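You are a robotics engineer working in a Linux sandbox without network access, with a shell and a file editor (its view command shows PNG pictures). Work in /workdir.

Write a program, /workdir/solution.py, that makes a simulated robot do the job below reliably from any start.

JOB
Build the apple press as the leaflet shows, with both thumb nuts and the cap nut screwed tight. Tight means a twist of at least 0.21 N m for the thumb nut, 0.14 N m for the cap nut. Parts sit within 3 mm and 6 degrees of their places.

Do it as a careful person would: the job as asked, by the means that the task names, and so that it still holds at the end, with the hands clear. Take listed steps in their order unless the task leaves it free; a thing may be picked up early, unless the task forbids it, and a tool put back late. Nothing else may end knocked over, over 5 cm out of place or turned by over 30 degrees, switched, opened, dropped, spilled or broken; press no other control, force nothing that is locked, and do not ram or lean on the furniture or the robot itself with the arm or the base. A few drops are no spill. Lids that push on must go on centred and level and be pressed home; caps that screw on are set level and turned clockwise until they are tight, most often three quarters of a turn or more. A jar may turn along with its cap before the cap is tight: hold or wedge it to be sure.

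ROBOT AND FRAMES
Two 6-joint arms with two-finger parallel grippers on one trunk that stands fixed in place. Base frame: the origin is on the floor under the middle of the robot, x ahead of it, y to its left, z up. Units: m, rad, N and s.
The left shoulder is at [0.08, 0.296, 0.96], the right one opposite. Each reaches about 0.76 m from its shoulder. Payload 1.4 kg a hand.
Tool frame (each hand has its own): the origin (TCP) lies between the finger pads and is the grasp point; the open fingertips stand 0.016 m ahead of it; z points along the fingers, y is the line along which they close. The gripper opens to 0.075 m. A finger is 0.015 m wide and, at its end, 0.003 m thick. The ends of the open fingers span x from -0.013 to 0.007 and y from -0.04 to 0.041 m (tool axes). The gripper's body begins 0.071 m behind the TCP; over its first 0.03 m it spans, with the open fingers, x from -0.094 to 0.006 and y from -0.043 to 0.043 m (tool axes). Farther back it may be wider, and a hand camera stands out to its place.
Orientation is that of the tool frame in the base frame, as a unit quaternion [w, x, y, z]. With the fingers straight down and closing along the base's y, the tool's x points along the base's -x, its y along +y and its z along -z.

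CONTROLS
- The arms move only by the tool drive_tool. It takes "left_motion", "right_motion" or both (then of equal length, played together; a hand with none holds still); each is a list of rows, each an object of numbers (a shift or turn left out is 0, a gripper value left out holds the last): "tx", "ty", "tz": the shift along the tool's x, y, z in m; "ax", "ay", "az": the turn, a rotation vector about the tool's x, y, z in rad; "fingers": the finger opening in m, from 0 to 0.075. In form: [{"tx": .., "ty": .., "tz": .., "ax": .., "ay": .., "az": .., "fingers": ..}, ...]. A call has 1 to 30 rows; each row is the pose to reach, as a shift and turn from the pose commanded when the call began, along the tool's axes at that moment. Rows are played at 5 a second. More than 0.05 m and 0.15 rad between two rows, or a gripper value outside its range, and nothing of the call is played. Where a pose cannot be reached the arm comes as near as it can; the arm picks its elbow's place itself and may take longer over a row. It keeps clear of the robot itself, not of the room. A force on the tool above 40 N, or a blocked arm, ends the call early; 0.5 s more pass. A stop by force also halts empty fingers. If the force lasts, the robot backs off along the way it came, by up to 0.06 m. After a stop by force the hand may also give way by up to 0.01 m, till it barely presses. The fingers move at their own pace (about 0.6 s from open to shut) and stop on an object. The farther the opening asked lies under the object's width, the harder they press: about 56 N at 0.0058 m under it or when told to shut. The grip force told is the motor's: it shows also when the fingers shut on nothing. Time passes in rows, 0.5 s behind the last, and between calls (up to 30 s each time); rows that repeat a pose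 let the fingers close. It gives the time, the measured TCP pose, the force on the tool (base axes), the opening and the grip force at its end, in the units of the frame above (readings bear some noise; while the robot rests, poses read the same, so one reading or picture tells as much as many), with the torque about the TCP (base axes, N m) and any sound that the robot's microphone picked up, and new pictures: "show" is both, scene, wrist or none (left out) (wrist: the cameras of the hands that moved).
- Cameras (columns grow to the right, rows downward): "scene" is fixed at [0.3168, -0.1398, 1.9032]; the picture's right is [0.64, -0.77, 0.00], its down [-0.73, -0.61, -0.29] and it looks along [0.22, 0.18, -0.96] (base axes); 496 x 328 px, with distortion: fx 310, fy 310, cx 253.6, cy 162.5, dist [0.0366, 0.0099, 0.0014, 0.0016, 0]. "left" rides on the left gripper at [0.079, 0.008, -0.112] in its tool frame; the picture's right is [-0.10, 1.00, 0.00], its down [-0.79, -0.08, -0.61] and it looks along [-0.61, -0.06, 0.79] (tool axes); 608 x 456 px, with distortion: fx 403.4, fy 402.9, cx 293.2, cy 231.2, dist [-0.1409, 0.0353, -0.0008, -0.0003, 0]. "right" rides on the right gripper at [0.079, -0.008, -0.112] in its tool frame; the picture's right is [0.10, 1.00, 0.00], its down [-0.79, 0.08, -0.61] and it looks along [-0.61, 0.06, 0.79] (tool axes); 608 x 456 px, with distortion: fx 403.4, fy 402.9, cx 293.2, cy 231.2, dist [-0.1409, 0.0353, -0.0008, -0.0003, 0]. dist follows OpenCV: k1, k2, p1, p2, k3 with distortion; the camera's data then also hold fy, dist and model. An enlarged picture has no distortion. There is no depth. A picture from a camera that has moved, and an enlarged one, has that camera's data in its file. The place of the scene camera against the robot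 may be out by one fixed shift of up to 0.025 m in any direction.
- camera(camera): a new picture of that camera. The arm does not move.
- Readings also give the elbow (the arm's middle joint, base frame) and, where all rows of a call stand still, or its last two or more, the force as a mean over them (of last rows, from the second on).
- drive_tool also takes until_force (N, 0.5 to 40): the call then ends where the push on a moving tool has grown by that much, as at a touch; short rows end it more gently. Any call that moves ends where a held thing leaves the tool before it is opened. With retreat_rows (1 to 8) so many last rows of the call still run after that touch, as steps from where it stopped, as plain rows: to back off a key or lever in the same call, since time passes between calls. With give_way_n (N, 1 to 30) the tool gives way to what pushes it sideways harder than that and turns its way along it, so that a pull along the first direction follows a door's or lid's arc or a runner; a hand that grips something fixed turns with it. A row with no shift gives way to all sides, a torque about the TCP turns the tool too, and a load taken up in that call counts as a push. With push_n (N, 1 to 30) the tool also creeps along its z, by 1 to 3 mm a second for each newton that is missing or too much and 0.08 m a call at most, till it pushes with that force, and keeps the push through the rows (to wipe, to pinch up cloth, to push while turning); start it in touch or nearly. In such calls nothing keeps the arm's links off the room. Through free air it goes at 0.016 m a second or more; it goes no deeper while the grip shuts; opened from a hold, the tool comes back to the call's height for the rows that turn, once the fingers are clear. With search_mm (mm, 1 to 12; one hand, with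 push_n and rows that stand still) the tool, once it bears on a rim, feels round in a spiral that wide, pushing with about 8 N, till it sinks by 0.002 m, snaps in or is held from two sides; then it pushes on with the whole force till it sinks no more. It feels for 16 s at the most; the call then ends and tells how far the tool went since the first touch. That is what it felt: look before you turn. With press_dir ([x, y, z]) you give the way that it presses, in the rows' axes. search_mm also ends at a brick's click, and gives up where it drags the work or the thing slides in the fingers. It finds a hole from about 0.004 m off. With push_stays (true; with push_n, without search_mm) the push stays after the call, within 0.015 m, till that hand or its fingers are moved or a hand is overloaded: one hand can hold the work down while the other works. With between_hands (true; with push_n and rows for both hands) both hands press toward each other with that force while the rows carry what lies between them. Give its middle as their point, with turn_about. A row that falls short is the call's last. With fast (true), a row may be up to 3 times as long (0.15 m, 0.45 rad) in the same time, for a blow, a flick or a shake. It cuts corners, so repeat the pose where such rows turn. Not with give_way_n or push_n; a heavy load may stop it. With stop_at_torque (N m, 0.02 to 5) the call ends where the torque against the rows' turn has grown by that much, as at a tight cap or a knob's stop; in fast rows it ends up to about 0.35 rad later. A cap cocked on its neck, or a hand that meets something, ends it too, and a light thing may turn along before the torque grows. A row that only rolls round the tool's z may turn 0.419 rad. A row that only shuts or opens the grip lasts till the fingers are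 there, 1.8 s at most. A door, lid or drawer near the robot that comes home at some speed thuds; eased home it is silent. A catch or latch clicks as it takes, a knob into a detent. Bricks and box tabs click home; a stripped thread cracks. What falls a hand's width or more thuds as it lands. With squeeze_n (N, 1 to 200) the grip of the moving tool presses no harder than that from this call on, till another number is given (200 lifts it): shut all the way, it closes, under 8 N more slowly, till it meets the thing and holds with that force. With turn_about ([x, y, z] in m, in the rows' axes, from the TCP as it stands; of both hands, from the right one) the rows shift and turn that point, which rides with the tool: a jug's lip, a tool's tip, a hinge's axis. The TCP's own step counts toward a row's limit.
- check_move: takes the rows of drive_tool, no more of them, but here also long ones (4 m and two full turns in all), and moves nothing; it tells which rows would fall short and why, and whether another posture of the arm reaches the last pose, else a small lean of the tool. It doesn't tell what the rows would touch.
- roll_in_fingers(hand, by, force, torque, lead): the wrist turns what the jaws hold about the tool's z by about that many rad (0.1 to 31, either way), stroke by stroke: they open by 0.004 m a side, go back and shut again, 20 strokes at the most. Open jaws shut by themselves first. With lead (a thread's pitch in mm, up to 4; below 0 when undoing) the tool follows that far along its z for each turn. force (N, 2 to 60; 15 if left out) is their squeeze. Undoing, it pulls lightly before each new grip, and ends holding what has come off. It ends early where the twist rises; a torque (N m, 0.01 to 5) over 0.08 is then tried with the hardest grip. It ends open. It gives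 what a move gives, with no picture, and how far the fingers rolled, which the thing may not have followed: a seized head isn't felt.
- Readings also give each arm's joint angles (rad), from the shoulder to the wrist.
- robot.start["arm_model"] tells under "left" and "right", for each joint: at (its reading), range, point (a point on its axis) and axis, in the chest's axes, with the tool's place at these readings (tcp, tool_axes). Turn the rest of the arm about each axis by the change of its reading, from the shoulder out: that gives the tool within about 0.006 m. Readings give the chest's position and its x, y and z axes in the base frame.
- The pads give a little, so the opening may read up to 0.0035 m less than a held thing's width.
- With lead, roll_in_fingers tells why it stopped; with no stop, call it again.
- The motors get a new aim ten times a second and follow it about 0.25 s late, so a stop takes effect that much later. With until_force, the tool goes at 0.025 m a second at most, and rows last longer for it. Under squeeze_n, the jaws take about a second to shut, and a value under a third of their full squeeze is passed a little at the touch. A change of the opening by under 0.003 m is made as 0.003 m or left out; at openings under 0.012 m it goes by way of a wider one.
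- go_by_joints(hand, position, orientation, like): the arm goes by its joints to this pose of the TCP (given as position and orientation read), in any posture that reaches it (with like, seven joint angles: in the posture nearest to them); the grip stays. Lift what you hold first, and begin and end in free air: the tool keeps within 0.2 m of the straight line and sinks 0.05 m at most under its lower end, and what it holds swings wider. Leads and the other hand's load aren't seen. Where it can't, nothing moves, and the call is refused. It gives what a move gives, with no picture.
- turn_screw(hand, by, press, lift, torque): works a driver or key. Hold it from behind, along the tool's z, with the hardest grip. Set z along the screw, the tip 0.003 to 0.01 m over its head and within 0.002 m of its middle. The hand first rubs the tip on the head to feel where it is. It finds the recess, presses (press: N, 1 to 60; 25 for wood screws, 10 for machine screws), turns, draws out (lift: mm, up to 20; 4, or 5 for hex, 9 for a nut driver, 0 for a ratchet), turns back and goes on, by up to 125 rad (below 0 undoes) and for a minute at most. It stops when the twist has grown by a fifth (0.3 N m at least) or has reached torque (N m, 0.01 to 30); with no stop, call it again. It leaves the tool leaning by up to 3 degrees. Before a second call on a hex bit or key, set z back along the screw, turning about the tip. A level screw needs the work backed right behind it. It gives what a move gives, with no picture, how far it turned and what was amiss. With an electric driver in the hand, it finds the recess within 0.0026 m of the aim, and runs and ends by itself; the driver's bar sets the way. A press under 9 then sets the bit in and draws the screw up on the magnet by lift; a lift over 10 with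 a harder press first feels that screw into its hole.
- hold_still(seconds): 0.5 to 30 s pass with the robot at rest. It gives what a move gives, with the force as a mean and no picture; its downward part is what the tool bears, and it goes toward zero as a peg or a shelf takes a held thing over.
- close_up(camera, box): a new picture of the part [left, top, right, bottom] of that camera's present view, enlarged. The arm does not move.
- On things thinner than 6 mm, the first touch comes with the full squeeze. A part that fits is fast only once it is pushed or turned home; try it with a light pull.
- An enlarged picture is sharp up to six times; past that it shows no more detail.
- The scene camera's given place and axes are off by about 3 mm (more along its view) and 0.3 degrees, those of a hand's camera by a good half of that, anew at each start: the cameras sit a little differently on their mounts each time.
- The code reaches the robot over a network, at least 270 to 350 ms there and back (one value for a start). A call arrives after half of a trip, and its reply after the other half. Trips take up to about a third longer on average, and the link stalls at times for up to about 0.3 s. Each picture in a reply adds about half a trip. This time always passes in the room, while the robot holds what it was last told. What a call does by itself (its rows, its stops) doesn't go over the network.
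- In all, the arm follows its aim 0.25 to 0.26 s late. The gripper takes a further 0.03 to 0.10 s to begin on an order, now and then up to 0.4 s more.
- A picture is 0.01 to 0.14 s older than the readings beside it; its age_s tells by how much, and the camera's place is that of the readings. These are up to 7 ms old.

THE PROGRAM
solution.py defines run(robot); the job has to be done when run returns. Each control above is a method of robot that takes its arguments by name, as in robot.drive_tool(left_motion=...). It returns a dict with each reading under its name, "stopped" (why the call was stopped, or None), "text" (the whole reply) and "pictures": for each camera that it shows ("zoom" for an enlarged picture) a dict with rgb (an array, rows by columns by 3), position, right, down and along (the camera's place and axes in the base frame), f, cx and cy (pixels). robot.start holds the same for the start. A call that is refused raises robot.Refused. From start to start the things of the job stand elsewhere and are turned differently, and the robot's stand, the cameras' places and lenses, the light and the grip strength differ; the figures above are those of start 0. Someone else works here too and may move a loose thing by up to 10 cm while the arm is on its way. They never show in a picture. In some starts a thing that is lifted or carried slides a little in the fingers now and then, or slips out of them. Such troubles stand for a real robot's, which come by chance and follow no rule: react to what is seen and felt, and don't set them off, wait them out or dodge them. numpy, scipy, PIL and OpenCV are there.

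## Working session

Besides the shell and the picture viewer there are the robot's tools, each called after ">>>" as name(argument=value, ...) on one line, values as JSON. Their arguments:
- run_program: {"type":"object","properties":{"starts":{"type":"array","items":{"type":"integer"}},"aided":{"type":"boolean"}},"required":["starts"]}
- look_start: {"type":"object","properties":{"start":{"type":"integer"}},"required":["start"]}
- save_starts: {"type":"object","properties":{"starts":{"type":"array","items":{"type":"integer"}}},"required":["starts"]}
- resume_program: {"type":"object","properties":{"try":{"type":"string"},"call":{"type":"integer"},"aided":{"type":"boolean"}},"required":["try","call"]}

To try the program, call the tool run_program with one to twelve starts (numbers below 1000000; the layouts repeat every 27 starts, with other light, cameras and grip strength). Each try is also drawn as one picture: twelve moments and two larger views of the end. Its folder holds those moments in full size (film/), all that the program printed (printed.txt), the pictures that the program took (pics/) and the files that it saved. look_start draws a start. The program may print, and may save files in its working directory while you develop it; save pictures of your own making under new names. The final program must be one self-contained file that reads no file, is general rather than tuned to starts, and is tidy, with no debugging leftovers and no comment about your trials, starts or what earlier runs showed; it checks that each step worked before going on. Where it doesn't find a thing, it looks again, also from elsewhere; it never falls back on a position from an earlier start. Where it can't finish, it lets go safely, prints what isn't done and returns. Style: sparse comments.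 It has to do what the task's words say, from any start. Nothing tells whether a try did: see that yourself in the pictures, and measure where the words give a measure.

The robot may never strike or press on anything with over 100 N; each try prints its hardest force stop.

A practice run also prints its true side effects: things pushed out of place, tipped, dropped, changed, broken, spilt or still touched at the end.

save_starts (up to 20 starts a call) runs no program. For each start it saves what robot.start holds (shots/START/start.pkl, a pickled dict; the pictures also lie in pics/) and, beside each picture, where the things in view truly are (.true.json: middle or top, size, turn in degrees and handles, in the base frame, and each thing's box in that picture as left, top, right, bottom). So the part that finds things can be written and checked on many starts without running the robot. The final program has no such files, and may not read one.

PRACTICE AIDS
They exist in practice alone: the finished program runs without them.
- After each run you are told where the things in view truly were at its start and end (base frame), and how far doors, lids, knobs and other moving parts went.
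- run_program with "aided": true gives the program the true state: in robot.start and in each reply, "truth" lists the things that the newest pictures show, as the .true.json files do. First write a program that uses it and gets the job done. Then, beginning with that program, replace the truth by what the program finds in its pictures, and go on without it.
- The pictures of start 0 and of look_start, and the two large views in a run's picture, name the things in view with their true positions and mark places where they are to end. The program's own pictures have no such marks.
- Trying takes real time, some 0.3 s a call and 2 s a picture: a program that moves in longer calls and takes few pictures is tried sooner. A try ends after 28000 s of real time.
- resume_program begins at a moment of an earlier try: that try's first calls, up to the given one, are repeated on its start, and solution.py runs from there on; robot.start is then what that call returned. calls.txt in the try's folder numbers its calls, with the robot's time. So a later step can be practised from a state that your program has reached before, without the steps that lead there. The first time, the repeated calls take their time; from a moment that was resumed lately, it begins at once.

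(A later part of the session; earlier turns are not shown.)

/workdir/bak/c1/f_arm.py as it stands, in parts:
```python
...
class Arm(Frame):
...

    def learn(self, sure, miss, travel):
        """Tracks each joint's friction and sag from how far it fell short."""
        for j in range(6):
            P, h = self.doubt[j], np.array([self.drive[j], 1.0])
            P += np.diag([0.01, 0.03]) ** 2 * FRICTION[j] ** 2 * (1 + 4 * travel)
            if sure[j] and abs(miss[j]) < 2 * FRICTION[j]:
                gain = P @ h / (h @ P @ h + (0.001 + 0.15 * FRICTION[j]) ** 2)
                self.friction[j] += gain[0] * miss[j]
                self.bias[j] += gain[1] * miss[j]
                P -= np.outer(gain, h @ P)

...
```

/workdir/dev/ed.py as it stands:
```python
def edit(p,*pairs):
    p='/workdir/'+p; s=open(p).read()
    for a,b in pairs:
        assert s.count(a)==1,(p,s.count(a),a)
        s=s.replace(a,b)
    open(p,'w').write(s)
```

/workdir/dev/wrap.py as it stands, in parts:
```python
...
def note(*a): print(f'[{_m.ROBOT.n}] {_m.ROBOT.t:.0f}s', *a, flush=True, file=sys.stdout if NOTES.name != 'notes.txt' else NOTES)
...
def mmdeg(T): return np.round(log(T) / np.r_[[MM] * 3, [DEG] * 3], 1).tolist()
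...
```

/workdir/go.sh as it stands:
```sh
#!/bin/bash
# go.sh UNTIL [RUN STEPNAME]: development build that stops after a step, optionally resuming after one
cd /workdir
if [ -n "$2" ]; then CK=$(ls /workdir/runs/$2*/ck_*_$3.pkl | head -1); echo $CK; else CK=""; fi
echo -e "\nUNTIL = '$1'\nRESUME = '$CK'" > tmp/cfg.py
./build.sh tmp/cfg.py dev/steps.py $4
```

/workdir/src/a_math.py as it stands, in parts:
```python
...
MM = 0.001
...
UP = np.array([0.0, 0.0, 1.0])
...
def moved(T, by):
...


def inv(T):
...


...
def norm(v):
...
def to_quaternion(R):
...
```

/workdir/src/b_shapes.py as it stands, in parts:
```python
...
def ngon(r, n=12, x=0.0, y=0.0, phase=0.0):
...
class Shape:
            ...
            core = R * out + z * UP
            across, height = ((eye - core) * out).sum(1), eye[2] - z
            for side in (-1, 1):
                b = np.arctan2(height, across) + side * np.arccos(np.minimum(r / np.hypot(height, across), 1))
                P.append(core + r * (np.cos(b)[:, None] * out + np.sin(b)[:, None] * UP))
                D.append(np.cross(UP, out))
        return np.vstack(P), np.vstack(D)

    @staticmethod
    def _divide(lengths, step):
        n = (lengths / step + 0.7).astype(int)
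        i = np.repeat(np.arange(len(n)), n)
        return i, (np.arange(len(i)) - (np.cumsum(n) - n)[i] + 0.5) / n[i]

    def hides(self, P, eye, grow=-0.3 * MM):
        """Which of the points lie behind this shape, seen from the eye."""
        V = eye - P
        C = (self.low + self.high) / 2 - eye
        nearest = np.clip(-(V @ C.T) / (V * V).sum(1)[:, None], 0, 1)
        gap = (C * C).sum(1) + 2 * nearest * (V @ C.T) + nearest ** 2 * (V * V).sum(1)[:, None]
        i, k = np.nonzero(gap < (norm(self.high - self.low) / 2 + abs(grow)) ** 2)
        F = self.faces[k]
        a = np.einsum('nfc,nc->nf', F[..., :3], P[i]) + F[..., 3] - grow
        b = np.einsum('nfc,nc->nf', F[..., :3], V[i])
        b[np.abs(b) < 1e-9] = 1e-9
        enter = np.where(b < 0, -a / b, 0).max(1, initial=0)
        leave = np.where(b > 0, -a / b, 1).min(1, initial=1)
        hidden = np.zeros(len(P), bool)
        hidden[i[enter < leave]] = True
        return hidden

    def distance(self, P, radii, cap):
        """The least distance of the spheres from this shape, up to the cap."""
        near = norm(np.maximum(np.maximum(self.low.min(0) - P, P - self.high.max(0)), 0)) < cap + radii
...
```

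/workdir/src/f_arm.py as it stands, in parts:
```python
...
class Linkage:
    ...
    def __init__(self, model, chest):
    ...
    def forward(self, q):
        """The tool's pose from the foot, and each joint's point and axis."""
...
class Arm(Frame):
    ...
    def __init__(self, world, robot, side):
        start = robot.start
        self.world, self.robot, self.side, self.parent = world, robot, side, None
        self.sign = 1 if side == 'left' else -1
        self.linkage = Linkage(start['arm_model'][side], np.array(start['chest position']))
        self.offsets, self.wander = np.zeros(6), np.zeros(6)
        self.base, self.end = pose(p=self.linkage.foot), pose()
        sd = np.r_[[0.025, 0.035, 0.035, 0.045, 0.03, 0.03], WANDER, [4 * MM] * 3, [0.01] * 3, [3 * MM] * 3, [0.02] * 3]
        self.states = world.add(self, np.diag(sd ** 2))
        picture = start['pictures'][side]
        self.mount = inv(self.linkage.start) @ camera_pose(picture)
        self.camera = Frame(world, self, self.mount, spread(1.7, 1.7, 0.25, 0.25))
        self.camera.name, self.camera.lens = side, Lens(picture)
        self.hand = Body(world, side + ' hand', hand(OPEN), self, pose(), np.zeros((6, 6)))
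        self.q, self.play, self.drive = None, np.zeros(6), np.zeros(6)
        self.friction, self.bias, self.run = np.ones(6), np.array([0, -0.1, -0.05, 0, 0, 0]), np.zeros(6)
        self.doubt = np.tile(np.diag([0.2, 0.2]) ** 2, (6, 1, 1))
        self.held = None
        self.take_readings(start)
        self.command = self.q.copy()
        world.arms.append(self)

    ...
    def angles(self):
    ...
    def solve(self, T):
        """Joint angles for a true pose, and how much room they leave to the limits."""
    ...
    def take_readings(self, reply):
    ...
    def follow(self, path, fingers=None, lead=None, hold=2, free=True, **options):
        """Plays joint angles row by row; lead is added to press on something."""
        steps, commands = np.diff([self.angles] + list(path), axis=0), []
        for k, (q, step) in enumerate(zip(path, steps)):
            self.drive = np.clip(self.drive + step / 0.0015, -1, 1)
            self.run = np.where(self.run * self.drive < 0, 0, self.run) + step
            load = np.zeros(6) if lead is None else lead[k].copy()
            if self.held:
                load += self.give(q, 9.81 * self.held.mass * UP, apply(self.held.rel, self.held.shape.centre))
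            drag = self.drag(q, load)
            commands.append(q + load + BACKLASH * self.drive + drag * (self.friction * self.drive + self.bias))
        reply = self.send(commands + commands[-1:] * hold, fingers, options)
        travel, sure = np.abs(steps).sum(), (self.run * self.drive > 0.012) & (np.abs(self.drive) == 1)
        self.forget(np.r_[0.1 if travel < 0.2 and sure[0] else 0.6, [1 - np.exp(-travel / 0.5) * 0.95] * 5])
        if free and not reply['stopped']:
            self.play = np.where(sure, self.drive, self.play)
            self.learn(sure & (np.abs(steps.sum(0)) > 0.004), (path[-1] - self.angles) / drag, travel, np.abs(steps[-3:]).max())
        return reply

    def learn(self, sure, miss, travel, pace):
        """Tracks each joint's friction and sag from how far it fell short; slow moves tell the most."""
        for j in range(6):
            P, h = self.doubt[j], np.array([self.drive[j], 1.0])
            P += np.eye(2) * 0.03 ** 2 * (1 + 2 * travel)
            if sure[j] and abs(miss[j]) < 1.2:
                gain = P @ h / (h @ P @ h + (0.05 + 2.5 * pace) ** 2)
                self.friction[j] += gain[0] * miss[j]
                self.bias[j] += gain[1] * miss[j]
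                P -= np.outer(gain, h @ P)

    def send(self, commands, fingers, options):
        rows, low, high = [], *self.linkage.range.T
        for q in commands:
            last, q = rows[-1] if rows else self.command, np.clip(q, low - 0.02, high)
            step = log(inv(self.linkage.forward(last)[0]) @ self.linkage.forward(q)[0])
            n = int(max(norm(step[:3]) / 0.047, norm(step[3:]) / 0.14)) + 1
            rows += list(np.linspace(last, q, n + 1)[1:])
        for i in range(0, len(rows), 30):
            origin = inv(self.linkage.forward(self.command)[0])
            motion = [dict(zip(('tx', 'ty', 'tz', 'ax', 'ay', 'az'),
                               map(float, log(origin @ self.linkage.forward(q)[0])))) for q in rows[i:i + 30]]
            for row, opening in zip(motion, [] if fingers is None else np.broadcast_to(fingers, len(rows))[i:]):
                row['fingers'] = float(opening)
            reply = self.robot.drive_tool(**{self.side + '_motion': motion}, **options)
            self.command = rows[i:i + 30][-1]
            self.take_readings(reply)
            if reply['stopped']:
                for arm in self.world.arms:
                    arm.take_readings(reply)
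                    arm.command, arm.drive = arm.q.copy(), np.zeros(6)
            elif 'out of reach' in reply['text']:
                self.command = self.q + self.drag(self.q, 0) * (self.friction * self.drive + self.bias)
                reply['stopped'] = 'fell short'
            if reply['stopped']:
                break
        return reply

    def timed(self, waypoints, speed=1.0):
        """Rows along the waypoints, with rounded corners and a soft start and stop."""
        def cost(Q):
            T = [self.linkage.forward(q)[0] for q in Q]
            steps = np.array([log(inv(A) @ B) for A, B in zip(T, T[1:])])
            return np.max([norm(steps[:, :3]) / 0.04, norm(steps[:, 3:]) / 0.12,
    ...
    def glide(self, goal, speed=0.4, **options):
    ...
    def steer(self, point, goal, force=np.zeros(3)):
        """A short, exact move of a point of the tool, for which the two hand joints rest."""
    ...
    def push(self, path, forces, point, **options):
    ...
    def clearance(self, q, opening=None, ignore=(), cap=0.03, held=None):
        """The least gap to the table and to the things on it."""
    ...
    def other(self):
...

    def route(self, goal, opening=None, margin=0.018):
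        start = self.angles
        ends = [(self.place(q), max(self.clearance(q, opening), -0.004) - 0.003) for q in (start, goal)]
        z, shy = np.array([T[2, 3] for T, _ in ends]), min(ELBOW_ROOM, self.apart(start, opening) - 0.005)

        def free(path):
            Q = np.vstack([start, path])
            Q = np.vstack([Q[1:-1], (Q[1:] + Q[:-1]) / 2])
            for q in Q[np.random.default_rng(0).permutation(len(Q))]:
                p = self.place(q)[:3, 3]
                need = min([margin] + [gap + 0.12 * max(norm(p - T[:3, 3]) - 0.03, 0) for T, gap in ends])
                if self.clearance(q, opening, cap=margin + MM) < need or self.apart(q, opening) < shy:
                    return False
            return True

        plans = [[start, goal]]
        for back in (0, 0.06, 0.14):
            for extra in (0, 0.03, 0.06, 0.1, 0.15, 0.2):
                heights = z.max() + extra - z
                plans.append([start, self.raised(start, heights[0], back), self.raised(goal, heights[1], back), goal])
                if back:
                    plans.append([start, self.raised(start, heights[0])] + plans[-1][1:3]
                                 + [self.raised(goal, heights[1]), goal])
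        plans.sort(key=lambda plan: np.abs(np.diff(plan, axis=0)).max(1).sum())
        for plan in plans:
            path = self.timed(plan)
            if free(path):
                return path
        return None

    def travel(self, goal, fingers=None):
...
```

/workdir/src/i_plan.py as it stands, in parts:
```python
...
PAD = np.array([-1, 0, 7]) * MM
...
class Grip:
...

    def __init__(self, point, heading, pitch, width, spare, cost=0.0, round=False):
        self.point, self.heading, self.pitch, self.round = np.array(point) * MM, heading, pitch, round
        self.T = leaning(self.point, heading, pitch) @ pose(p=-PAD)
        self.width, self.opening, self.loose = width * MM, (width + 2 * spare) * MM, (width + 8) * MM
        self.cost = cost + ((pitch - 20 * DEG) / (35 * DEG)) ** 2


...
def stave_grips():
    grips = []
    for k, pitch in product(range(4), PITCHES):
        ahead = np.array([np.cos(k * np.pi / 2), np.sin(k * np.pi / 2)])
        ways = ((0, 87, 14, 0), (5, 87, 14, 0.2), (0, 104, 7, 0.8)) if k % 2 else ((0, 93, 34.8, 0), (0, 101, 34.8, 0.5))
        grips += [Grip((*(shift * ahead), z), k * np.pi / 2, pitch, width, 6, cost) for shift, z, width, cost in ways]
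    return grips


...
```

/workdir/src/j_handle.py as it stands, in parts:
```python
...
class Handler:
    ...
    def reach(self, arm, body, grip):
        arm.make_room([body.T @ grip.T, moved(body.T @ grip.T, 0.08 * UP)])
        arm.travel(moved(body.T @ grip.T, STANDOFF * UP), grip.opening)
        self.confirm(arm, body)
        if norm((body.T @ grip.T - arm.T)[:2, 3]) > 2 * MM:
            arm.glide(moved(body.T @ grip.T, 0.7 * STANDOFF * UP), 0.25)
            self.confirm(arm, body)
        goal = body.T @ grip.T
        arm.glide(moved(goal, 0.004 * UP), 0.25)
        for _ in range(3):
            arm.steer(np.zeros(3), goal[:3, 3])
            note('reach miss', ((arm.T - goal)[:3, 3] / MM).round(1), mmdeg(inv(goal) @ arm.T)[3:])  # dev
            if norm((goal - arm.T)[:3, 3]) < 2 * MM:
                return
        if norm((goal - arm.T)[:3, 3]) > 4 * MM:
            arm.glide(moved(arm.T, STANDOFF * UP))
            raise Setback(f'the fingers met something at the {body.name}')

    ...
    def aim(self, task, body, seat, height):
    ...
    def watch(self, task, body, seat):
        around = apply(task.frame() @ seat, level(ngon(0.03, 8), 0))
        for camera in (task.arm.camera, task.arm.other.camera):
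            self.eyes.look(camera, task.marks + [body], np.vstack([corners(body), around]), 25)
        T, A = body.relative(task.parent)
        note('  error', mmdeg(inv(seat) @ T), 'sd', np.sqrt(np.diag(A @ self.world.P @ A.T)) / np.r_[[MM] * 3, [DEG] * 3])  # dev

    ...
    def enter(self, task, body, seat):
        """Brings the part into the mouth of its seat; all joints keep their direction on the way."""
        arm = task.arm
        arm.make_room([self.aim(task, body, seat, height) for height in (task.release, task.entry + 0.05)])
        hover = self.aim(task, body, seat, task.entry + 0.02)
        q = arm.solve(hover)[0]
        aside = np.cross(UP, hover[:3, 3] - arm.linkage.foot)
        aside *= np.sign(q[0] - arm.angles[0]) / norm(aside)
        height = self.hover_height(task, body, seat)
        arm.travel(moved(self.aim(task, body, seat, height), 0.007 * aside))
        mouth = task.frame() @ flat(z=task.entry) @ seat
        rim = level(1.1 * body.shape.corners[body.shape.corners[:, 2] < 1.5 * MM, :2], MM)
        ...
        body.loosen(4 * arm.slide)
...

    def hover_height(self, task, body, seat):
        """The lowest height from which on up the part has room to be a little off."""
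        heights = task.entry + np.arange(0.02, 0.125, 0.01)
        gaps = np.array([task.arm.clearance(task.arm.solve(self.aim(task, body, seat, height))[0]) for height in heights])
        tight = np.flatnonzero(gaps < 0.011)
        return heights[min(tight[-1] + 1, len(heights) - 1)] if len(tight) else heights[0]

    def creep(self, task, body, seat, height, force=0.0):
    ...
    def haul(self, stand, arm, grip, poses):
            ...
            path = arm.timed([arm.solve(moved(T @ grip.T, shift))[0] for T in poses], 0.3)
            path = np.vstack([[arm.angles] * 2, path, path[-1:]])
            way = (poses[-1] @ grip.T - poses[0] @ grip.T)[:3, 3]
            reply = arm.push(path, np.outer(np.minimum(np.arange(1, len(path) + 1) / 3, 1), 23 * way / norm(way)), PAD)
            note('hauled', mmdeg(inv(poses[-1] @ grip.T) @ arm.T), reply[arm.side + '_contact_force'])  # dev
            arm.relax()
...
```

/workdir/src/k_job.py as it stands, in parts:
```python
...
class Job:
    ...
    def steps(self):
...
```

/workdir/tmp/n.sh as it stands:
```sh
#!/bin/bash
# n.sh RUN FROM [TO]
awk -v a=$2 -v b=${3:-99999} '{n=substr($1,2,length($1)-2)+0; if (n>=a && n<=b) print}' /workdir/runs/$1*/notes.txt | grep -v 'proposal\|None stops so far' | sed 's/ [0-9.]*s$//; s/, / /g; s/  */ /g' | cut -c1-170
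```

View /workdir/tmp/s.png

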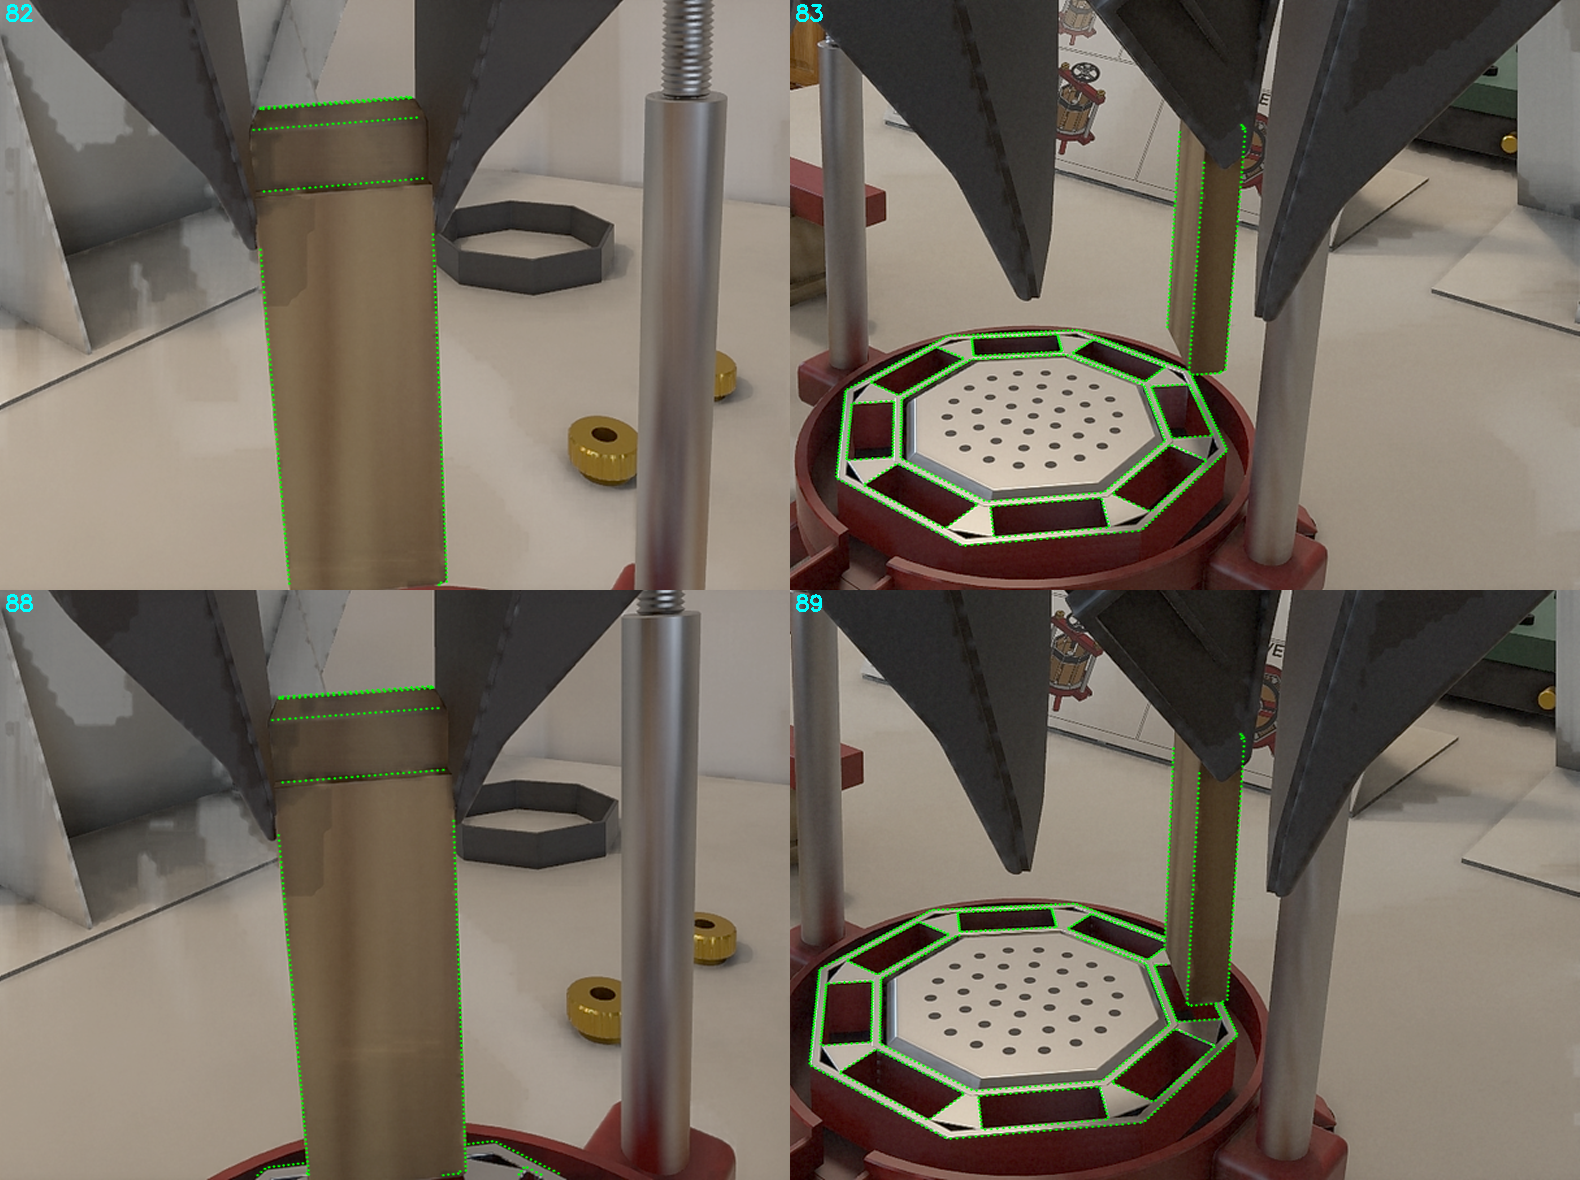

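```bash
cd /workdir && cat > tmp/e.py <<'EOF'
exec(open('/workdir/dev/ed.py').read())
edit('src/f_arm.py',
('''        self.held = None
        self.take_readings(start)''', '''        self.held, self.adrift = None, False
        self.take_readings(start)'''),
('''(path[-1] - self.angles) / drag, travel, np.abs(steps[-3:]).max())''', '''(path[-1] - self.angles) / drag, travel)'''),
('''    def learn(self, sure, miss, travel, pace):
        """Tracks each joint's friction and sag from how far it fell short; slow moves tell the most."""
''', '''    def learn(self, sure, miss, travel):
        """Tracks each joint's friction and sag from how far it fell short."""
'''),
('''            P += np.eye(2) * 0.03 ** 2 * (1 + 2 * travel)
''', '''            P += np.eye(2) * 0.015 ** 2 * (1 + 2 * travel)
'''),
('''(0.05 + 2.5 * pace) ** 2)''', '''0.25 ** 2)'''),
('''        if free and not reply['stopped']:''', '''        if free and not self.adrift:'''),
('''            if reply['stopped']:
                break
        return reply
''', '''            if reply['stopped']:
                self.adrift = True
                break
        return reply

    def anchor(self):
        """After a stop the commanded pose is known only roughly, so it is set anew."""
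        if self.adrift:
            T = moved(self.linkage.forward(self.command)[0], self.linkage.foot)
            try:
                self.take_readings(self.robot.go_by_joints(hand=self.side, position=T[:3, 3].tolist(),
                                                           orientation=to_quaternion(T[:3, :3])))
                self.adrift = False
            except self.robot.Refused:
                pass
'''),
('''    def route(self, goal, opening=None, margin=0.018):
''', '''    def route(self, goal, opening=None, margin=0.018):
        self.anchor()
'''))
edit('src/i_plan.py',
('''    def __init__(self, point, heading, pitch, width, spare, cost=0.0, round=False):''', '''    def __init__(self, point, heading, pitch, width, spare, cost=0.0, round=False, slack=4):'''),
('''(width + 8) * MM''', '''max(width + 2 * slack, 12.5) * MM'''),
('''pitch, width, 6, cost) for shift''', '''pitch, width, 6, cost, slack=2.5)
                  for shift'''))
edit('src/j_handle.py',
('''        arm.glide(moved(goal, 0.004 * UP), 0.25)
        for _ in range(3):
            arm.steer(np.zeros(3), goal[:3, 3])
            note('reach miss', ((arm.T - goal)[:3, 3] / MM).round(1), mmdeg(inv(goal) @ arm.T)[3:])  # dev
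            if norm((goal - arm.T)[:3, 3]) < 2 * MM:
                return
''', '''        arm.glide(moved(goal, MM * UP), 0.25)
        for _ in range(2):
            note('reach miss', ((arm.T - goal)[:3, 3] / MM).round(1), mmdeg(inv(goal) @ arm.T)[3:])  # dev
            if norm((goal - arm.T)[:3, 3]) < 2.5 * MM:
                return
            arm.steer(np.zeros(3), goal[:3, 3])
'''),
('''        for camera in (task.arm.camera, task.arm.other.camera):''', '''        for camera in (task.arm.other.camera, task.arm.camera):'''),
('''        hover = self.aim(task, body, seat, task.entry + 0.02)
        q = arm.solve(hover)[0]
        aside = np.cross(UP, hover[:3, 3] - arm.linkage.foot)
        aside *= np.sign(q[0] - arm.angles[0]) / norm(aside)
        height = self.hover_height(task, body, seat)
        arm.travel(moved(self.aim(task, body, seat, height), 0.007 * aside))
''', '''        hover = self.aim(task, body, seat, task.entry + 0.02)
        offset = self.way_out(arm, hover)
        aside = np.cross(UP, hover[:3, 3] - arm.linkage.foot)
        aside /= norm(aside)
        aside *= np.sign(offset @ aside if abs(offset @ aside) > 0.003 else arm.solve(hover)[0][0] - arm.angles[0])
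        arm.travel(moved(hover, offset + max(0.007 - offset @ aside, 0) * aside))
'''),
('''    def hover_height(self, task, body, seat):
        """The lowest height from which on up the part has room to be a little off."""
        heights = task.entry + np.arange(0.02, 0.125, 0.01)
        gaps = np.array([task.arm.clearance(task.arm.solve(self.aim(task, body, seat, height))[0]) for height in heights])
        tight = np.flatnonzero(gaps < 0.011)
        return heights[min(tight[-1] + 1, len(heights) - 1)] if len(tight) else heights[0]
''', '''    @staticmethod
    def way_out(arm, T):
        """The shortest free, straight way from a pose to where the part has room to be a little off."""
        least = min(arm.clearance(arm.solve(T)[0]) - 1.5 * MM, 5 * MM)
        ways = [UP] + [np.r_[way, rise] for rise in (0.9, 0.4) for way in ngon(np.sqrt(1 - rise ** 2), 12)]
        best = 0.0, 0 * UP
        for length in np.arange(0, 0.15, 0.01):
            for way in ways[:1 if length == 0 else None]:
                q, room = arm.solve(moved(T, length * way))
                gap = arm.clearance(q, cap=0.013) if room > 0.04 else -1
                if gap > 0.012:
                    return length * way
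                if gap < least:
                    ways = [other for other in ways if other is not way]
                elif gap > best[0] + MM:
                    best = gap, length * way
        return best[1]
'''),
('''            path = np.vstack([[arm.angles] * 2, path, path[-1:]])
''', '''            path = np.vstack([[arm.angles] * 2, path, path[-1:], path[-1:]])
'''),
('''            reply = arm.push(path, np.outer(np.minimum(np.arange(1, len(path) + 1) / 3, 1), 23 * way / norm(way)), PAD)
''', '''            share = np.interp(np.arange(len(path)), [-1, 2, len(path) - 4, len(path) - 1], [0, 1, 1, 0])
            reply = arm.push(path, np.outer(share, 23 * way / norm(way)), PAD)
'''))
EOF
python tmp/e.py && ./go.sh stave8
```

```text
(no output)
```

>>> run_program(starts=[0,3], aided=true)

```text
start 0: the program crashed; ended at 246 s after 122 calls; force stops 0; side effects: ap stave3 is still touched; picture: runs/024_start0/film.png
truly, at the start (base frame, m): press stand middle [0.566, 0.017, 0.846], turned -90.0 degrees; socket ring middle [0.656, -0.206, 0.75], turned -86.0 degrees; oak stave middle [0.45, 0.342, 0.805], turned -102.0 degrees; oak stave middle [0.518, 0.328, 0.805], turned -102.0 degrees; oak stave middle [0.44, 0.293, 0.805], turned -102.0 degrees; oak stave middle [0.508, 0.279, 0.805], turned -102.0 degrees; oak stave middle [0.498, 0.23, 0.805], turned -102.0 degrees; oak stave middle [0.43, 0.244, 0.805], turned -102.0 degrees; oak stave middle [0.42, 0.195, 0.805], turned -102.0 degrees; oak stave middle [0.488, 0.181, 0.805], turned -102.0 degrees; basket hoop middle [0.729, -0.4, 0.753], turned -85.0 degrees; pressing plate middle [0.449, -0.183, 0.774], turned -94.0 degrees; press beam middle [0.665, 0.283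, 0.808], turned -116.0 degrees; hand wheel middle [0.438, -0.387, 0.747], turned -75.0 degrees; thumb nut middle [0.431, -0.091, 0.748], turned -86.0 degrees; thumb nut middle [0.533, -0.271, 0.748], turned -58.0 degrees
truly, at the end (base frame, m): press stand middle [0.508, 0.025, 0.846], turned -92.0 degrees; socket ring middle [0.519, 0.025, 0.79], turned -48.0 degrees; oak stave middle [0.558, -0.017, 0.835], turned 132.0 degrees; oak stave middle [0.577, 0.02, 0.855], turned 177.0 degrees; oak stave middle [0.498, 0.23, 0.805], turned -102.0 degrees; oak stave middle [0.43, 0.244, 0.805], turned -102.0 degrees; oak stave middle [0.42, 0.195, 0.805], turned -102.0 degrees; oak stave middle [0.488, 0.181, 0.805], turned -102.0 degrees; basket hoop middle [0.729, -0.4, 0.753], turned -85.0 degrees; pressing plate middle [0.449, -0.183, 0.774], turned -94.0 degrees; press beam middle [0.665, 0.283, 0.808], turned -116.0 degrees; hand wheel middle [0.438, -0.387, 0.747], turned -75.0 degrees; thumb nut middle [0.431, -0.091, 0.748], turned -86.0 degrees; thumb nut middle [0.533, -0.271, 0.748], turned -58.0 degrees; cap nut middle [0.608, -0.367, 0.751], turned -69.0 degrees; stave rack middle [0.469, 0.262, 0.753], turned -102.0 degrees
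[0] 0s STEP look
[34] 65s STEP stand
[45] 93s STEP ring
[68] 142s STEP stave1
[101] 206s STEP stave2
Traceback (most recent call last):
  File "solution.py", line 1898, in run
    _run(_m.ROBOT)
    ~~~~^^^^^^^^^^
  File "solution.py", line 1830, in run
    job.attempt(step)
    ~~~~~~~~~~~^^^^^^
  File "solution.py", line 1777, in attempt
    return step()
  File "solution.py", line 1793, in fit_stave
    self.handler.fit(StaveTask(self.left, [stave for stave in staves if stave not in placed], stave_grips(), ring,
    ~~~~~~~~~~~~~~~~^^^^^^^^^^^^^^^^^^^^^^^^^^^^^^^^^^^^^^^^^^^^^^^^^^^^^^^^^^^^^^^^^^^^^^^^^^^^^^^^^^^^^^^^^^^^^^
  File "solution.py", line 1661, in fit
    self.let_go(task, body, grip, seat)
    ~~~~~~~~~~~^^^^^^^^^^^^^^^^^^^^^^^^
  File "solution.py", line 1653, in let_go
    arm.glide(moved(arm.T, (task.entry - task.release + 0.015) * UP), 0.25)
    ~~~~~~~~~^^^^^^^^^^^^^^^^^^^^^^^^^^^^^^^^^^^^^^^^^^^^^^^^^^^^^^^^^^^^^^
  File "solution.py", line 962, in glide
    return self.follow(self.line(goal, speed), **options)
                       ~~~~~~~~~^^^^^^^^^^^^^
  File "solution.py", line 958, in line
    raise Setback('out of reach')
sol.Setback: out of reach

start 3: the program ran to its end; ended at 639 s after 357 calls; force stops 0; side effects: none; picture: runs/024_start3/film.png
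truly, at the start (base frame, m): press stand middle [0.612, 0.012, 0.846], turned -94.0 degrees; socket ring middle [0.707, -0.209, 0.75], turned -93.0 degrees; oak stave middle [0.428, 0.347, 0.805], turned -91.0 degrees; oak stave middle [0.498, 0.346, 0.805], turned -91.0 degrees; oak stave middle [0.427, 0.297, 0.805], turned -91.0 degrees; oak stave middle [0.497, 0.296, 0.805], turned -91.0 degrees; oak stave middle [0.496, 0.246, 0.805], turned -91.0 degrees; oak stave middle [0.426, 0.247, 0.805], turned -91.0 degrees; oak stave middle [0.425, 0.197, 0.805], turned -91.0 degrees; oak stave middle [0.495, 0.196, 0.805], turned -91.0 degrees; basket hoop middle [0.715, -0.399, 0.753], turned -78.0 degrees; pressing plate middle [0.42, -0.14, 0.774], turned -97.0 degrees; press beam middle [0.612, 0.325, 0.808], turned -92.0 degrees; hand wheel middle [0.438, -0.34, 0.747], turned -70.0 degrees; thumb nut middle [0.568, -0.198, 0.748], turned -73.0 degrees; thumb nut middle [0.553, -0.286, 0.748], turned -76.0 degrees
truly, at the end (base frame, m): press stand middle [0.501, 0.012, 0.846], turned -90.0 degrees; socket ring middle [0.513, 0.013, 0.79], turned -89.0 degrees; oak stave middle [0.512, 0.07, 0.835], turned -89.0 degrees; oak stave middle [0.569, 0.013, 0.835], turned -180.0 degrees; oak stave middle [0.472, 0.052, 0.835], turned -45.0 degrees; oak stave middle [0.552, 0.053, 0.835], turned -134.0 degrees; oak stave middle [0.513, -0.044, 0.835], turned -89.0 degrees; oak stave middle [0.455, 0.012, 0.835], turned -179.0 degrees; oak stave middle [0.472, -0.028, 0.835], turned -135.0 degrees; oak stave middle [0.553, -0.027, 0.835], turned -45.0 degrees; basket hoop middle [0.715, -0.399, 0.753], turned -78.0 degrees; pressing plate middle [0.42,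 -0.14, 0.774], turned -97.0 degrees; press beam middle [0.612, 0.325, 0.808], turned -92.0 degrees; hand wheel middle [0.438, -0.34, 0.747], turned -70.0 degrees; thumb nut middle [0.568, -0.198, 0.748], turned -73.0 degrees; thumb nut middle [0.553, -0.286, 0.748], turned -76.0 degrees
[0] 0s STEP look
[32] 62s STEP stand
[44] 93s STEP ring
[69] 140s STEP stave1
[114] 218s STEP stave2
[138] 264s STEP stave3
[161] 312s STEP stave4
[185] 353s STEP stave5
[208] 397s STEP stave6
[233] 455s STEP stave7
[294] 541s STEP stave8
```

```bash
cd /workdir && cat > tmp/b.sh <<'EOF'
#!/bin/bash
# brief notes: no good observations
/workdir/tmp/n.sh "$@" | grep -v ' ok \[' | sed 's/ sd \[.*//; s/np.float64//g'
EOF
chmod +x tmp/b.sh; tmp/b.sh 024_start0 40; echo; tmp/b.sh 024_start3 69
```

```text
[40] 82s closed 26.8 of 27.0 56.4
[41] 88s hauled [-15.7 -2.3 4.8 0.3 -3.4 -0.5] [10.4 -4.9 -0.6]
[45] 93s stand at [511.6 24.3 740.0 -0.0 0.0 -92.0] wanted [492.9 26.0 740.0 0.0 0.0 -92.2]
[45] 93s STEP ring
[45] 93s plan ring cost 1.9 pitch 32 width 20.8 [0. 0.057 0.019]
[48] 103s reach miss [-0.3 -0.3 -0.2] [0.1 0.1 -0.1]
[49] 104s closed 20.4 of 20.8 55.9
[52] 120s stand by -0.65 [(0.56) (0.49) (0.43) (0.43)]
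[55] 125s error [-1.1 -4.9 39.5 0.0 0.7 0.3]
[58] 129s error [1.1 -4.8 33.2 0.0 -0.2 -0.4]
[59] 132s crept to 24.4 0.0 [0.4 -0.9 25.2 0.1 -0.4 0.1] [1.3 1.1 2.0]
[61] 132s error [0.9 -0.8 25.4 0.1 -0.3 0.0]
[62] 136s crept to 16.4 1.5 [-1.3 -0.2 13.1 0.1 -0.2 0.1] [1.4 -0.5 1.8]
[63] 138s lowered to 13.0 0.0 [-1.0 -0.2 13.5 0.2 0.1 0.1] [-8.8 -9.0 -1.3]
[68] 142s error [-0.6 -0.1 -0.0 -0.2 0.0 0.0]
[68] 142s STEP stave1
[68] 142s plan stave cost 3.3 pitch 32 width 34.8 [-0. 0. 0.093]
[71] 154s reach miss [-0.6 -0. 1.4] [0.1 -0.0 0.2]
[72] 155s closed 34.2 of 34.8 56.0
[75] 171s stand by -0.69 [(1.83) (1.74) (1.72) (1.63)]
[78] 175s see left f603 ring: n=24 q=0.45 s=1.5 BAD [0.4 0.3 0.0 0.0 -0.0 0.1]
[78] 175s error [-1.7 -8.5 37.3 -0.3 0.5 0.5]
[81] 178s error [-0.5 -0.9 31.6 -0.1 0.3 -0.1]
[82] 182s crept to 22.8 0.0 [-1.9 0.6 23.4 -0.2 0.6 -0.3] [13.4 -7.7 2.1]
[84] 182s error [-1.6 0.7 23.5 -0.2 0.6 -0.2]
[85] 185s crept to 14.8 1.5 [-1.1 0.5 20.9 -0.3 1.2 -0.1] [11.9 -5.7 5.1]
[87] 185s error [-2.2 1.1 20.8 -0.3 1.4 -0.2]
[91] 191s error [0.2 -1.1 29.0 -0.2 -0.1 -0.0]
[92] 194s crept to 22.8 0.0 [-2.2 0.8 22.6 -0.4 0.2 -0.2] [14.1 -7.0 2.1]
[94] 194s error [-1.9 1.2 22.8 -0.3 0.1 -0.2]
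[95] 198s crept to 14.8 1.5 [1.7 1.8 7.9 -0.1 -0.5 -0.2] [12.0 -8.0 1.9]
[96] 200s lowered to 0.0 6 [2.8 2.5 -2.1 0.3 -0.5 -0.1] [4.4 -3.1 3.3]
[101] 206s error [0.7 1.2 0.8 -0.1 0.2 0.1]
[101] 206s STEP stave2
[101] 206s plan stave cost 5.0 pitch 55 width 14.0 [0. 0. 0.087]
[106] 218s reach miss [1.3 0.2 1.5] [-0.0 -0.0 0.3]
[107] 220s closed 13.0 of 14.0 56.0
[109] 229s stand by 0.31 [(1.64) (1.53) (1.4) (1.34)]
[112] 232s see left f527 stand: n=268 q=0.42 s=3.5 BAD [2.0 3.1 2.1 0.6 -0.2 -0.1]
[112] 232s error [-8.9 -14.0 44.0 -2.3 0.2 1.7]
[114] 236s see right f698 stand: n=485 q=0.46 s=2.2 BAD [0.4 0.2 0.0 0.0 0.0 0.0]
[115] 236s error [0.1 -1.2 30.6 1.0 0.6 -0.4]
[116] 240s crept to 22.8 0.0 [1.9 -1.1 16.7 0.9 0.1 -0.4] [7.1 0.6 2.0]
[117] 240s see right f783 stand: n=413 q=0.40 s=5.8 BAD [-1.4 -0.4 0.3 0.0 0.1 0.1]
[117] 240s see right f783 ring: n=232 q=0.50 s=5.2 BAD [0.3 1.1 -0.1 0.0 -0.0 0.1]
[118] 240s error [0.8 -2.4 16.7 0.8 0.2 -0.6]
[119] 242s crept to 14.8 1.5 [1.2 -2.3 16.1 0.9 0.2 -0.4] [1.7 1.5 2.2]
[120] 243s lowered to 0.0 6 [0.7 -2.1 16.6 0.9 0.3 -0.4] [4.2 0.2 2.1]

[69] 140s error [0.6 -0.1 -0.1 -0.1 -0.0 -0.2]
[69] 140s STEP stave1
[69] 140s plan stave cost 3.9 pitch 40 width 34.8 [0. 0. 0.093]
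[74] 154s reach miss [-1.3 0.4 0.5] [0.3 0.1 -0.1]
[75] 156s closed 34.2 of 34.8 57.1
[78] 170s stand by -0.68 [(1.52) (1.45) (1.42) (1.41)]
[81] 174s error [6.6 7.5 41.7 0.9 -0.4 0.9]
[84] 178s error [0.6 3.3 36.2 0.4 -0.6 0.3]
[85] 181s crept to 22.8 0.0 [2.3 0.9 27.0 0.5 -1.2 0.0] [10.2 -4.5 0.2]
[87] 181s error [2.7 -0.6 29.0 0.5 -1.3 -0.1]
[88] 185s crept to 14.8 1.5 [-1.6 -1.6 20.0 0.6 -1.5 -0.1] [2.9 -3.0 0.4]
[90] 185s error [-2.2 -1.3 20.7 0.6 -1.5 -0.1]
[94] 191s error [-0.6 2.1 30.7 -0.2 0.2 -0.1]
[95] 194s crept to 22.8 0.0 [0.6 -1.0 22.8 -0.2 -0.0 -0.4] [0.3 1.2 2.1]
[97] 194s error [0.9 -2.4 22.4 -0.2 0.0 -0.4]
[98] 198s crept to 14.8 1.5 [2.1 -1.8 18.9 -0.3 -0.3 -0.5] [5.1 -2.5 8.8]
[100] 198s error [2.1 -2.1 19.8 -0.5 -0.4 -0.3]
[104] 204s error [-2.7 1.9 26.0 -0.2 0.5 -0.0]
[105] 207s crept to 22.8 0.0 [1.5 0.2 23.4 -0.1 0.3 -0.3] [-11.4 7.5 -2.1]
[107] 207s error [1.7 -0.4 23.2 -0.1 0.3 -0.3]
[108] 210s crept to 14.8 1.5 [-0.3 -0.9 13.3 -0.2 0.5 -0.4] [11.0 -6.7 1.6]
[109] 213s lowered to 0.0 6 [-1.5 -0.6 -1.9 -0.0 0.3 -0.2] [6.8 -3.9 4.0]
[114] 218s error [-0.5 -0.9 0.1 0.1 -0.1 -0.2]
[114] 218s STEP stave2
[114] 218s plan stave cost 5.4 pitch 55 width 14.0 [0. 0. 0.087]
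[119] 231s reach miss [-0.4 0.6 0.9] [-0.2 -0.3 -0.2]
[120] 232s closed 13.0 of 14.0 57.0
[122] 242s stand by 0.79 [(1.42) (1.31) (1.25) (1.16)]
[125] 244s error [3.4 -7.8 56.9 -0.5 0.2 0.2]
[128] 248s error [6.4 -2.3 23.1 -0.0 -1.7 -0.2]
[129] 252s crept to 22.8 0.0 [-1.4 1.0 23.3 0.1 -1.3 -0.3] [-8.2 3.4 0.3]
[131] 252s error [-1.2 1.6 23.3 0.1 -1.3 -0.2]
[132] 255s crept to 14.8 1.5 [0.6 1.0 13.8 0.1 -1.3 -0.3] [12.9 -3.4 0.2]
[133] 258s lowered to 0.0 6 [-0.0 -2.8 -2.4 -0.5 0.1 0.3] [12.7 -0.6 6.0]
[138] 264s error [0.7 -0.7 0.3 0.0 0.0 0.5]
[138] 264s STEP stave3
[138] 264s plan stave cost 3.7 pitch 48 width 14.0 [0. 0. 0.087]
[141] 275s reach miss [-0.4 -1.6 0.3] [-0.0 0.3 -0.2]
[142] 276s closed 13.0 of 14.0 56.7
[145] 289s stand by -0.64 [(1.4) (1.32) (1.16) (1.04)]
[148] 293s error [-11.5 -1.6 39.5 -0.8 0.7 -0.0]
[151] 297s error [-3.4 3.1 28.6 -0.1 0.0 0.3]
[152] 300s crept to 22.8 0.0 [-0.1 -0.7 22.6 -0.1 0.1 -0.2] [0.9 0.1 3.8]
[154] 300s error [-0.2 -3.4 22.1 -0.5 0.3 -0.4]
[155] 304s crept to 14.8 1.5 [0.3 -0.5 12.1 -0.8 0.6 -0.3] [-7.3 7.0 -1.1]
[156] 306s lowered to 0.0 6 [-0.4 -1.7 -1.9 -0.4 -0.1 0.0] [2.9 -3.4 3.5]
[161] 312s error [-0.4 -0.2 -0.4 0.1 -0.0 0.3]
[161] 312s STEP stave4
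[161] 312s plan stave cost 3.0 pitch 32 width 14.0 [0. 0. 0.087]
[166] 324s reach miss [-1. -0. 0.8] [-0.1 -0.2 0.1]
[167] 325s closed 13.0 of 14.0 57.1
[169] 331s stand by -0.61 [(1.63) (1.56) (1.53) (1.47)]
[172] 334s error [-2.3 2.5 44.6 0.3 -0.1 -0.2]
[175] 338s error [-2.0 -1.5 32.5 0.0 -0.0 0.1]
[176] 342s crept to 22.8 0.0 [-0.2 0.2 23.6 0.3 0.1 -0.2] [1.1 0.7 2.8]
[178] 342s error [0.3 0.0 23.9 0.2 0.1 -0.2]
[179] 345s crept to 14.8 1.5 [0.6 -0.8 11.2 -0.1 -0.0 -0.2] [1.3 0.3 2.4]
[180] 347s lowered to 0.0 6 [-0.0 -1.7 -1.5 -0.5 -0.0 0.1] [2.6 -0.8 9.4]
[185] 353s error [0.6 -0.1 0.1 -0.1 0.0 0.1]
[185] 353s STEP stave5
[185] 353s plan stave cost 4.3 pitch 25 width 14.0 [0. 0. 0.087]
[188] 363s reach miss [0.2 0.7 2.2] [0.0 0.3 -0.2]
[189] 364s closed 13.0 of 14.0 57.0
[192] 374s stand by -0.62 [(1.63) (1.52) (1.46) (1.44)]
[195] 378s error [-3.2 -5.9 44.4 0.3 0.4 0.2]
[198] 382s error [-2.6 2.1 32.0 0.3 0.1 -0.2]
[199] 385s crept to 22.8 0.0 [-1.1 -0.3 22.8 0.4 0.1 -0.3] [12.0 -7.6 0.9]
[201] 385s error [-0.5 0.2 23.8 0.4 0.1 -0.4]
[202] 389s crept to 14.8 1.5 [-0.5 -0.7 12.7 0.3 0.1 -0.4] [6.3 -4.2 1.6]
[203] 391s lowered to 0.0 6 [-0.8 -1.3 -2.1 -0.2 0.2 -0.1] [3.7 -1.3 9.3]
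[208] 397s error [0.3 -0.2 -0.2 -0.1 -0.1 -0.7]
[208] 397s STEP stave6
[208] 397s plan stave cost 5.3 pitch 48 width 14.0 [0. 0. 0.087]
[213] 411s reach miss [ 0.5 -0.3 1.9] [0.1 -0.4 0.1]
[214] 412s closed 13.0 of 14.0 57.5
[217] 432s stand by -0.73 [(1.12) (1.08) (0.92) (0.78)]
[220] 436s error [-8.9 -3.3 41.3 -0.4 0.2 -0.7]
[223] 440s error [-4.3 1.9 31.9 0.0 -0.1 0.4]
[224] 444s crept to 22.8 0.0 [1.0 0.8 23.9 -0.0 -0.0 -0.2] [0.4 0.5 3.6]
[226] 444s error [0.6 0.5 23.7 -0.0 0.0 -0.2]
[227] 447s crept to 14.8 1.5 [-0.1 -1.0 10.6 -0.2 0.2 -0.3] [1.7 0.0 2.6]
[228] 449s lowered to 0.0 6 [-1.3 -1.3 -1.4 -0.1 0.5 0.0] [3.1 -2.5 10.4]
[233] 455s error [0.0 0.3 -0.1 0.0 0.1 0.5]
[233] 455s STEP stave7
[233] 455s plan stave cost 4.9 pitch 25 width 14.0 [0. 0. 0.087]
[236] 464s reach miss [-1.2 -0.1 0.1] [0.1 0.2 0.1]
[237] 465s closed 13.0 of 14.0 57.1
[239] 472s stand by 1.58 [(1.64) (1.53) (1.41) (1.38)]
[241] 472s error [-5.7 -5.8 42.4 0.5 0.2 -0.3]
[244] 476s error [-0.1 -3.5 29.0 -0.4 -0.0 -0.1]
[245] 479s crept to 22.8 0.0 [-0.1 0.5 23.2 -0.4 0.0 -0.5] [1.2 -0.5 3.4]
[247] 479s error [1.1 1.1 23.4 -0.5 -0.1 -0.6]
[248] 483s crept to 14.8 1.5 [1.9 -0.3 19.0 -0.6 -0.4 -0.6] [2.0 -2.3 7.4]
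[250] 483s error [2.6 0.4 19.8 -0.5 -0.4 -0.6]
[254] 488s error [-0.6 -2.0 28.4 -0.1 -0.2 0.1]
[255] 492s crept to 22.8 0.0 [0.6 -0.0 22.9 -0.3 -0.3 -0.3] [1.2 0.9 3.8]
[257] 492s error [2.0 1.2 23.0 -0.2 -0.4 -0.3]
[258] 495s crept to 14.8 1.5 [2.5 -0.5 19.0 -0.3 -0.6 -0.2] [-2.0 0.1 5.9]
[260] 495s error [3.4 0.4 19.8 -0.2 -0.8 -0.3]
[264] 501s error [-1.0 -1.0 33.2 0.1 0.2 0.2]
[265] 504s crept to 22.8 0.0 [1.3 0.1 23.3 -0.0 0.1 -0.1] [2.1 0.4 0.7]
[267] 504s error [2.1 1.0 23.3 -0.0 0.1 -0.2]
[268] 508s crept to 14.8 1.5 [2.9 -0.8 19.2 -0.2 -0.2 -0.0] [-0.3 -0.2 7.6]
[270] 508s error [3.4 0.4 19.6 0.0 -0.2 -0.1]
[274] 514s error [-0.1 -1.5 32.0 -0.1 -0.1 -0.1]
[275] 517s crept to 22.8 0.0 [2.5 -2.2 21.7 -0.4 -0.4 -0.3] [-0.2 1.7 2.4]
[277] 517s error [3.0 -0.6 22.0 -0.2 -0.4 -0.4]
[278] 520s crept to 14.8 1.5 [3.4 -1.3 19.4 -0.4 -0.6 -0.5] [-0.3 0.7 6.3]
[280] 520s error [3.3 -0.4 19.6 -0.3 -0.6 -0.5]
[284] 526s error [0.7 -2.0 31.7 -0.1 -0.0 0.1]
[285] 530s crept to 22.8 0.0 [0.3 0.0 22.7 -0.1 -0.1 -0.2] [-0.3 1.2 1.9]
[287] 530s error [0.9 1.6 22.8 -0.1 -0.0 -0.3]
[288] 533s crept to 14.8 1.5 [-0.5 -0.6 9.9 -0.4 -0.3 -0.0] [0.4 -0.8 3.5]
[289] 536s lowered to 0.0 6 [-0.1 -1.4 -1.3 -0.2 -0.1 0.1] [4.9 -3.1 4.4]
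[294] 541s error [0.3 -0.4 -0.1 -0.0 -0.2 -0.3]
[294] 541s STEP stave8
[294] 541s plan stave cost 5.9 pitch 25 width 14.0 [0. 0. 0.087]
[297] 551s reach miss [ 0.6 -0.4 1.5] [0.1 -0.2 -0.2]
[298] 552s closed 13.0 of 14.0 57.2
[301] 563s stand by -0.69 [(1.03) (0.52) (0.51) (0.28)]
[304] 569s error [-17.7 6.2 46.0 0.3 0.6 -0.5]
[307] 573s error [-3.8 0.9 29.8 -0.4 0.6 0.7]
[308] 576s crept to 22.8 0.0 [-3.0 -0.0 21.6 -0.5 1.1 0.6] [-9.9 8.0 -2.3]
[310] 576s error [-3.4 -0.0 21.7 -0.5 1.2 0.6]
[311] 579s crept to 14.8 1.5 [-2.6 -0.3 19.4 -0.5 1.4 0.6] [-10.2 8.1 0.4]
[313] 579s error [-2.8 0.1 19.5 -0.6 1.3 0.6]
[317] 585s error [-2.2 1.8 34.0 0.0 0.0 0.1]
[318] 589s crept to 22.8 0.0 [-1.3 0.5 22.1 0.0 0.3 -0.1] [-0.8 1.5 1.6]
[320] 589s error [-1.7 0.6 21.9 -0.0 0.4 -0.1]
[321] 592s crept to 14.8 1.5 [-1.3 0.0 19.7 -0.0 0.4 -0.2] [2.8 -1.2 7.5]
[323] 592s error [-1.8 0.8 19.1 0.0 0.5 -0.2]
[327] 598s error [-0.2 2.8 33.0 0.1 -0.2 0.3]
[328] 601s crept to 22.8 0.0 [1.9 0.6 25.8 0.2 -0.5 0.1] [9.6 -6.4 0.9]
[330] 601s error [1.1 0.5 26.7 0.2 -0.5 0.1]
[331] 605s crept to 14.8 1.5 [-1.9 -0.6 19.4 0.2 -0.6 0.0] [9.0 -7.0 4.7]
[333] 605s error [-2.5 -0.6 20.5 0.2 -0.7 -0.1]
[337] 611s error [-3.4 2.8 27.3 -0.2 0.6 0.3]
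[338] 614s crept to 22.8 0.0 [3.8 -0.9 22.2 -0.1 0.4 -0.2] [-5.2 5.7 -1.2]
[340] 614s error [3.0 -1.2 21.6 -0.2 0.5 -0.3]
[341] 617s crept to 14.8 1.5 [3.3 -1.2 19.4 -0.1 -0.1 -0.3] [7.9 -8.0 3.8]
[343] 617s error [2.4 -1.9 20.6 -0.1 -0.1 -0.4]
[347] 623s error [-0.9 2.3 34.5 0.0 -0.1 0.0]
[348] 626s crept to 22.8 0.0 [-0.7 -0.3 21.0 0.0 -0.1 -0.3] [8.2 -6.3 1.3]
[350] 626s error [-1.2 -0.5 22.2 0.0 -0.2 -0.4]
[351] 630s crept to 14.8 1.5 [-0.2 -0.5 12.1 0.0 -0.1 -0.4] [0.9 0.1 3.2]
[352] 632s lowered to 0.0 6 [-0.7 -0.5 -0.6 -0.0 0.1 0.1] [2.8 -1.5 10.4]
[357] 637s error [-0.1 -0.3 0.2 -0.1 0.1 0.1]
```

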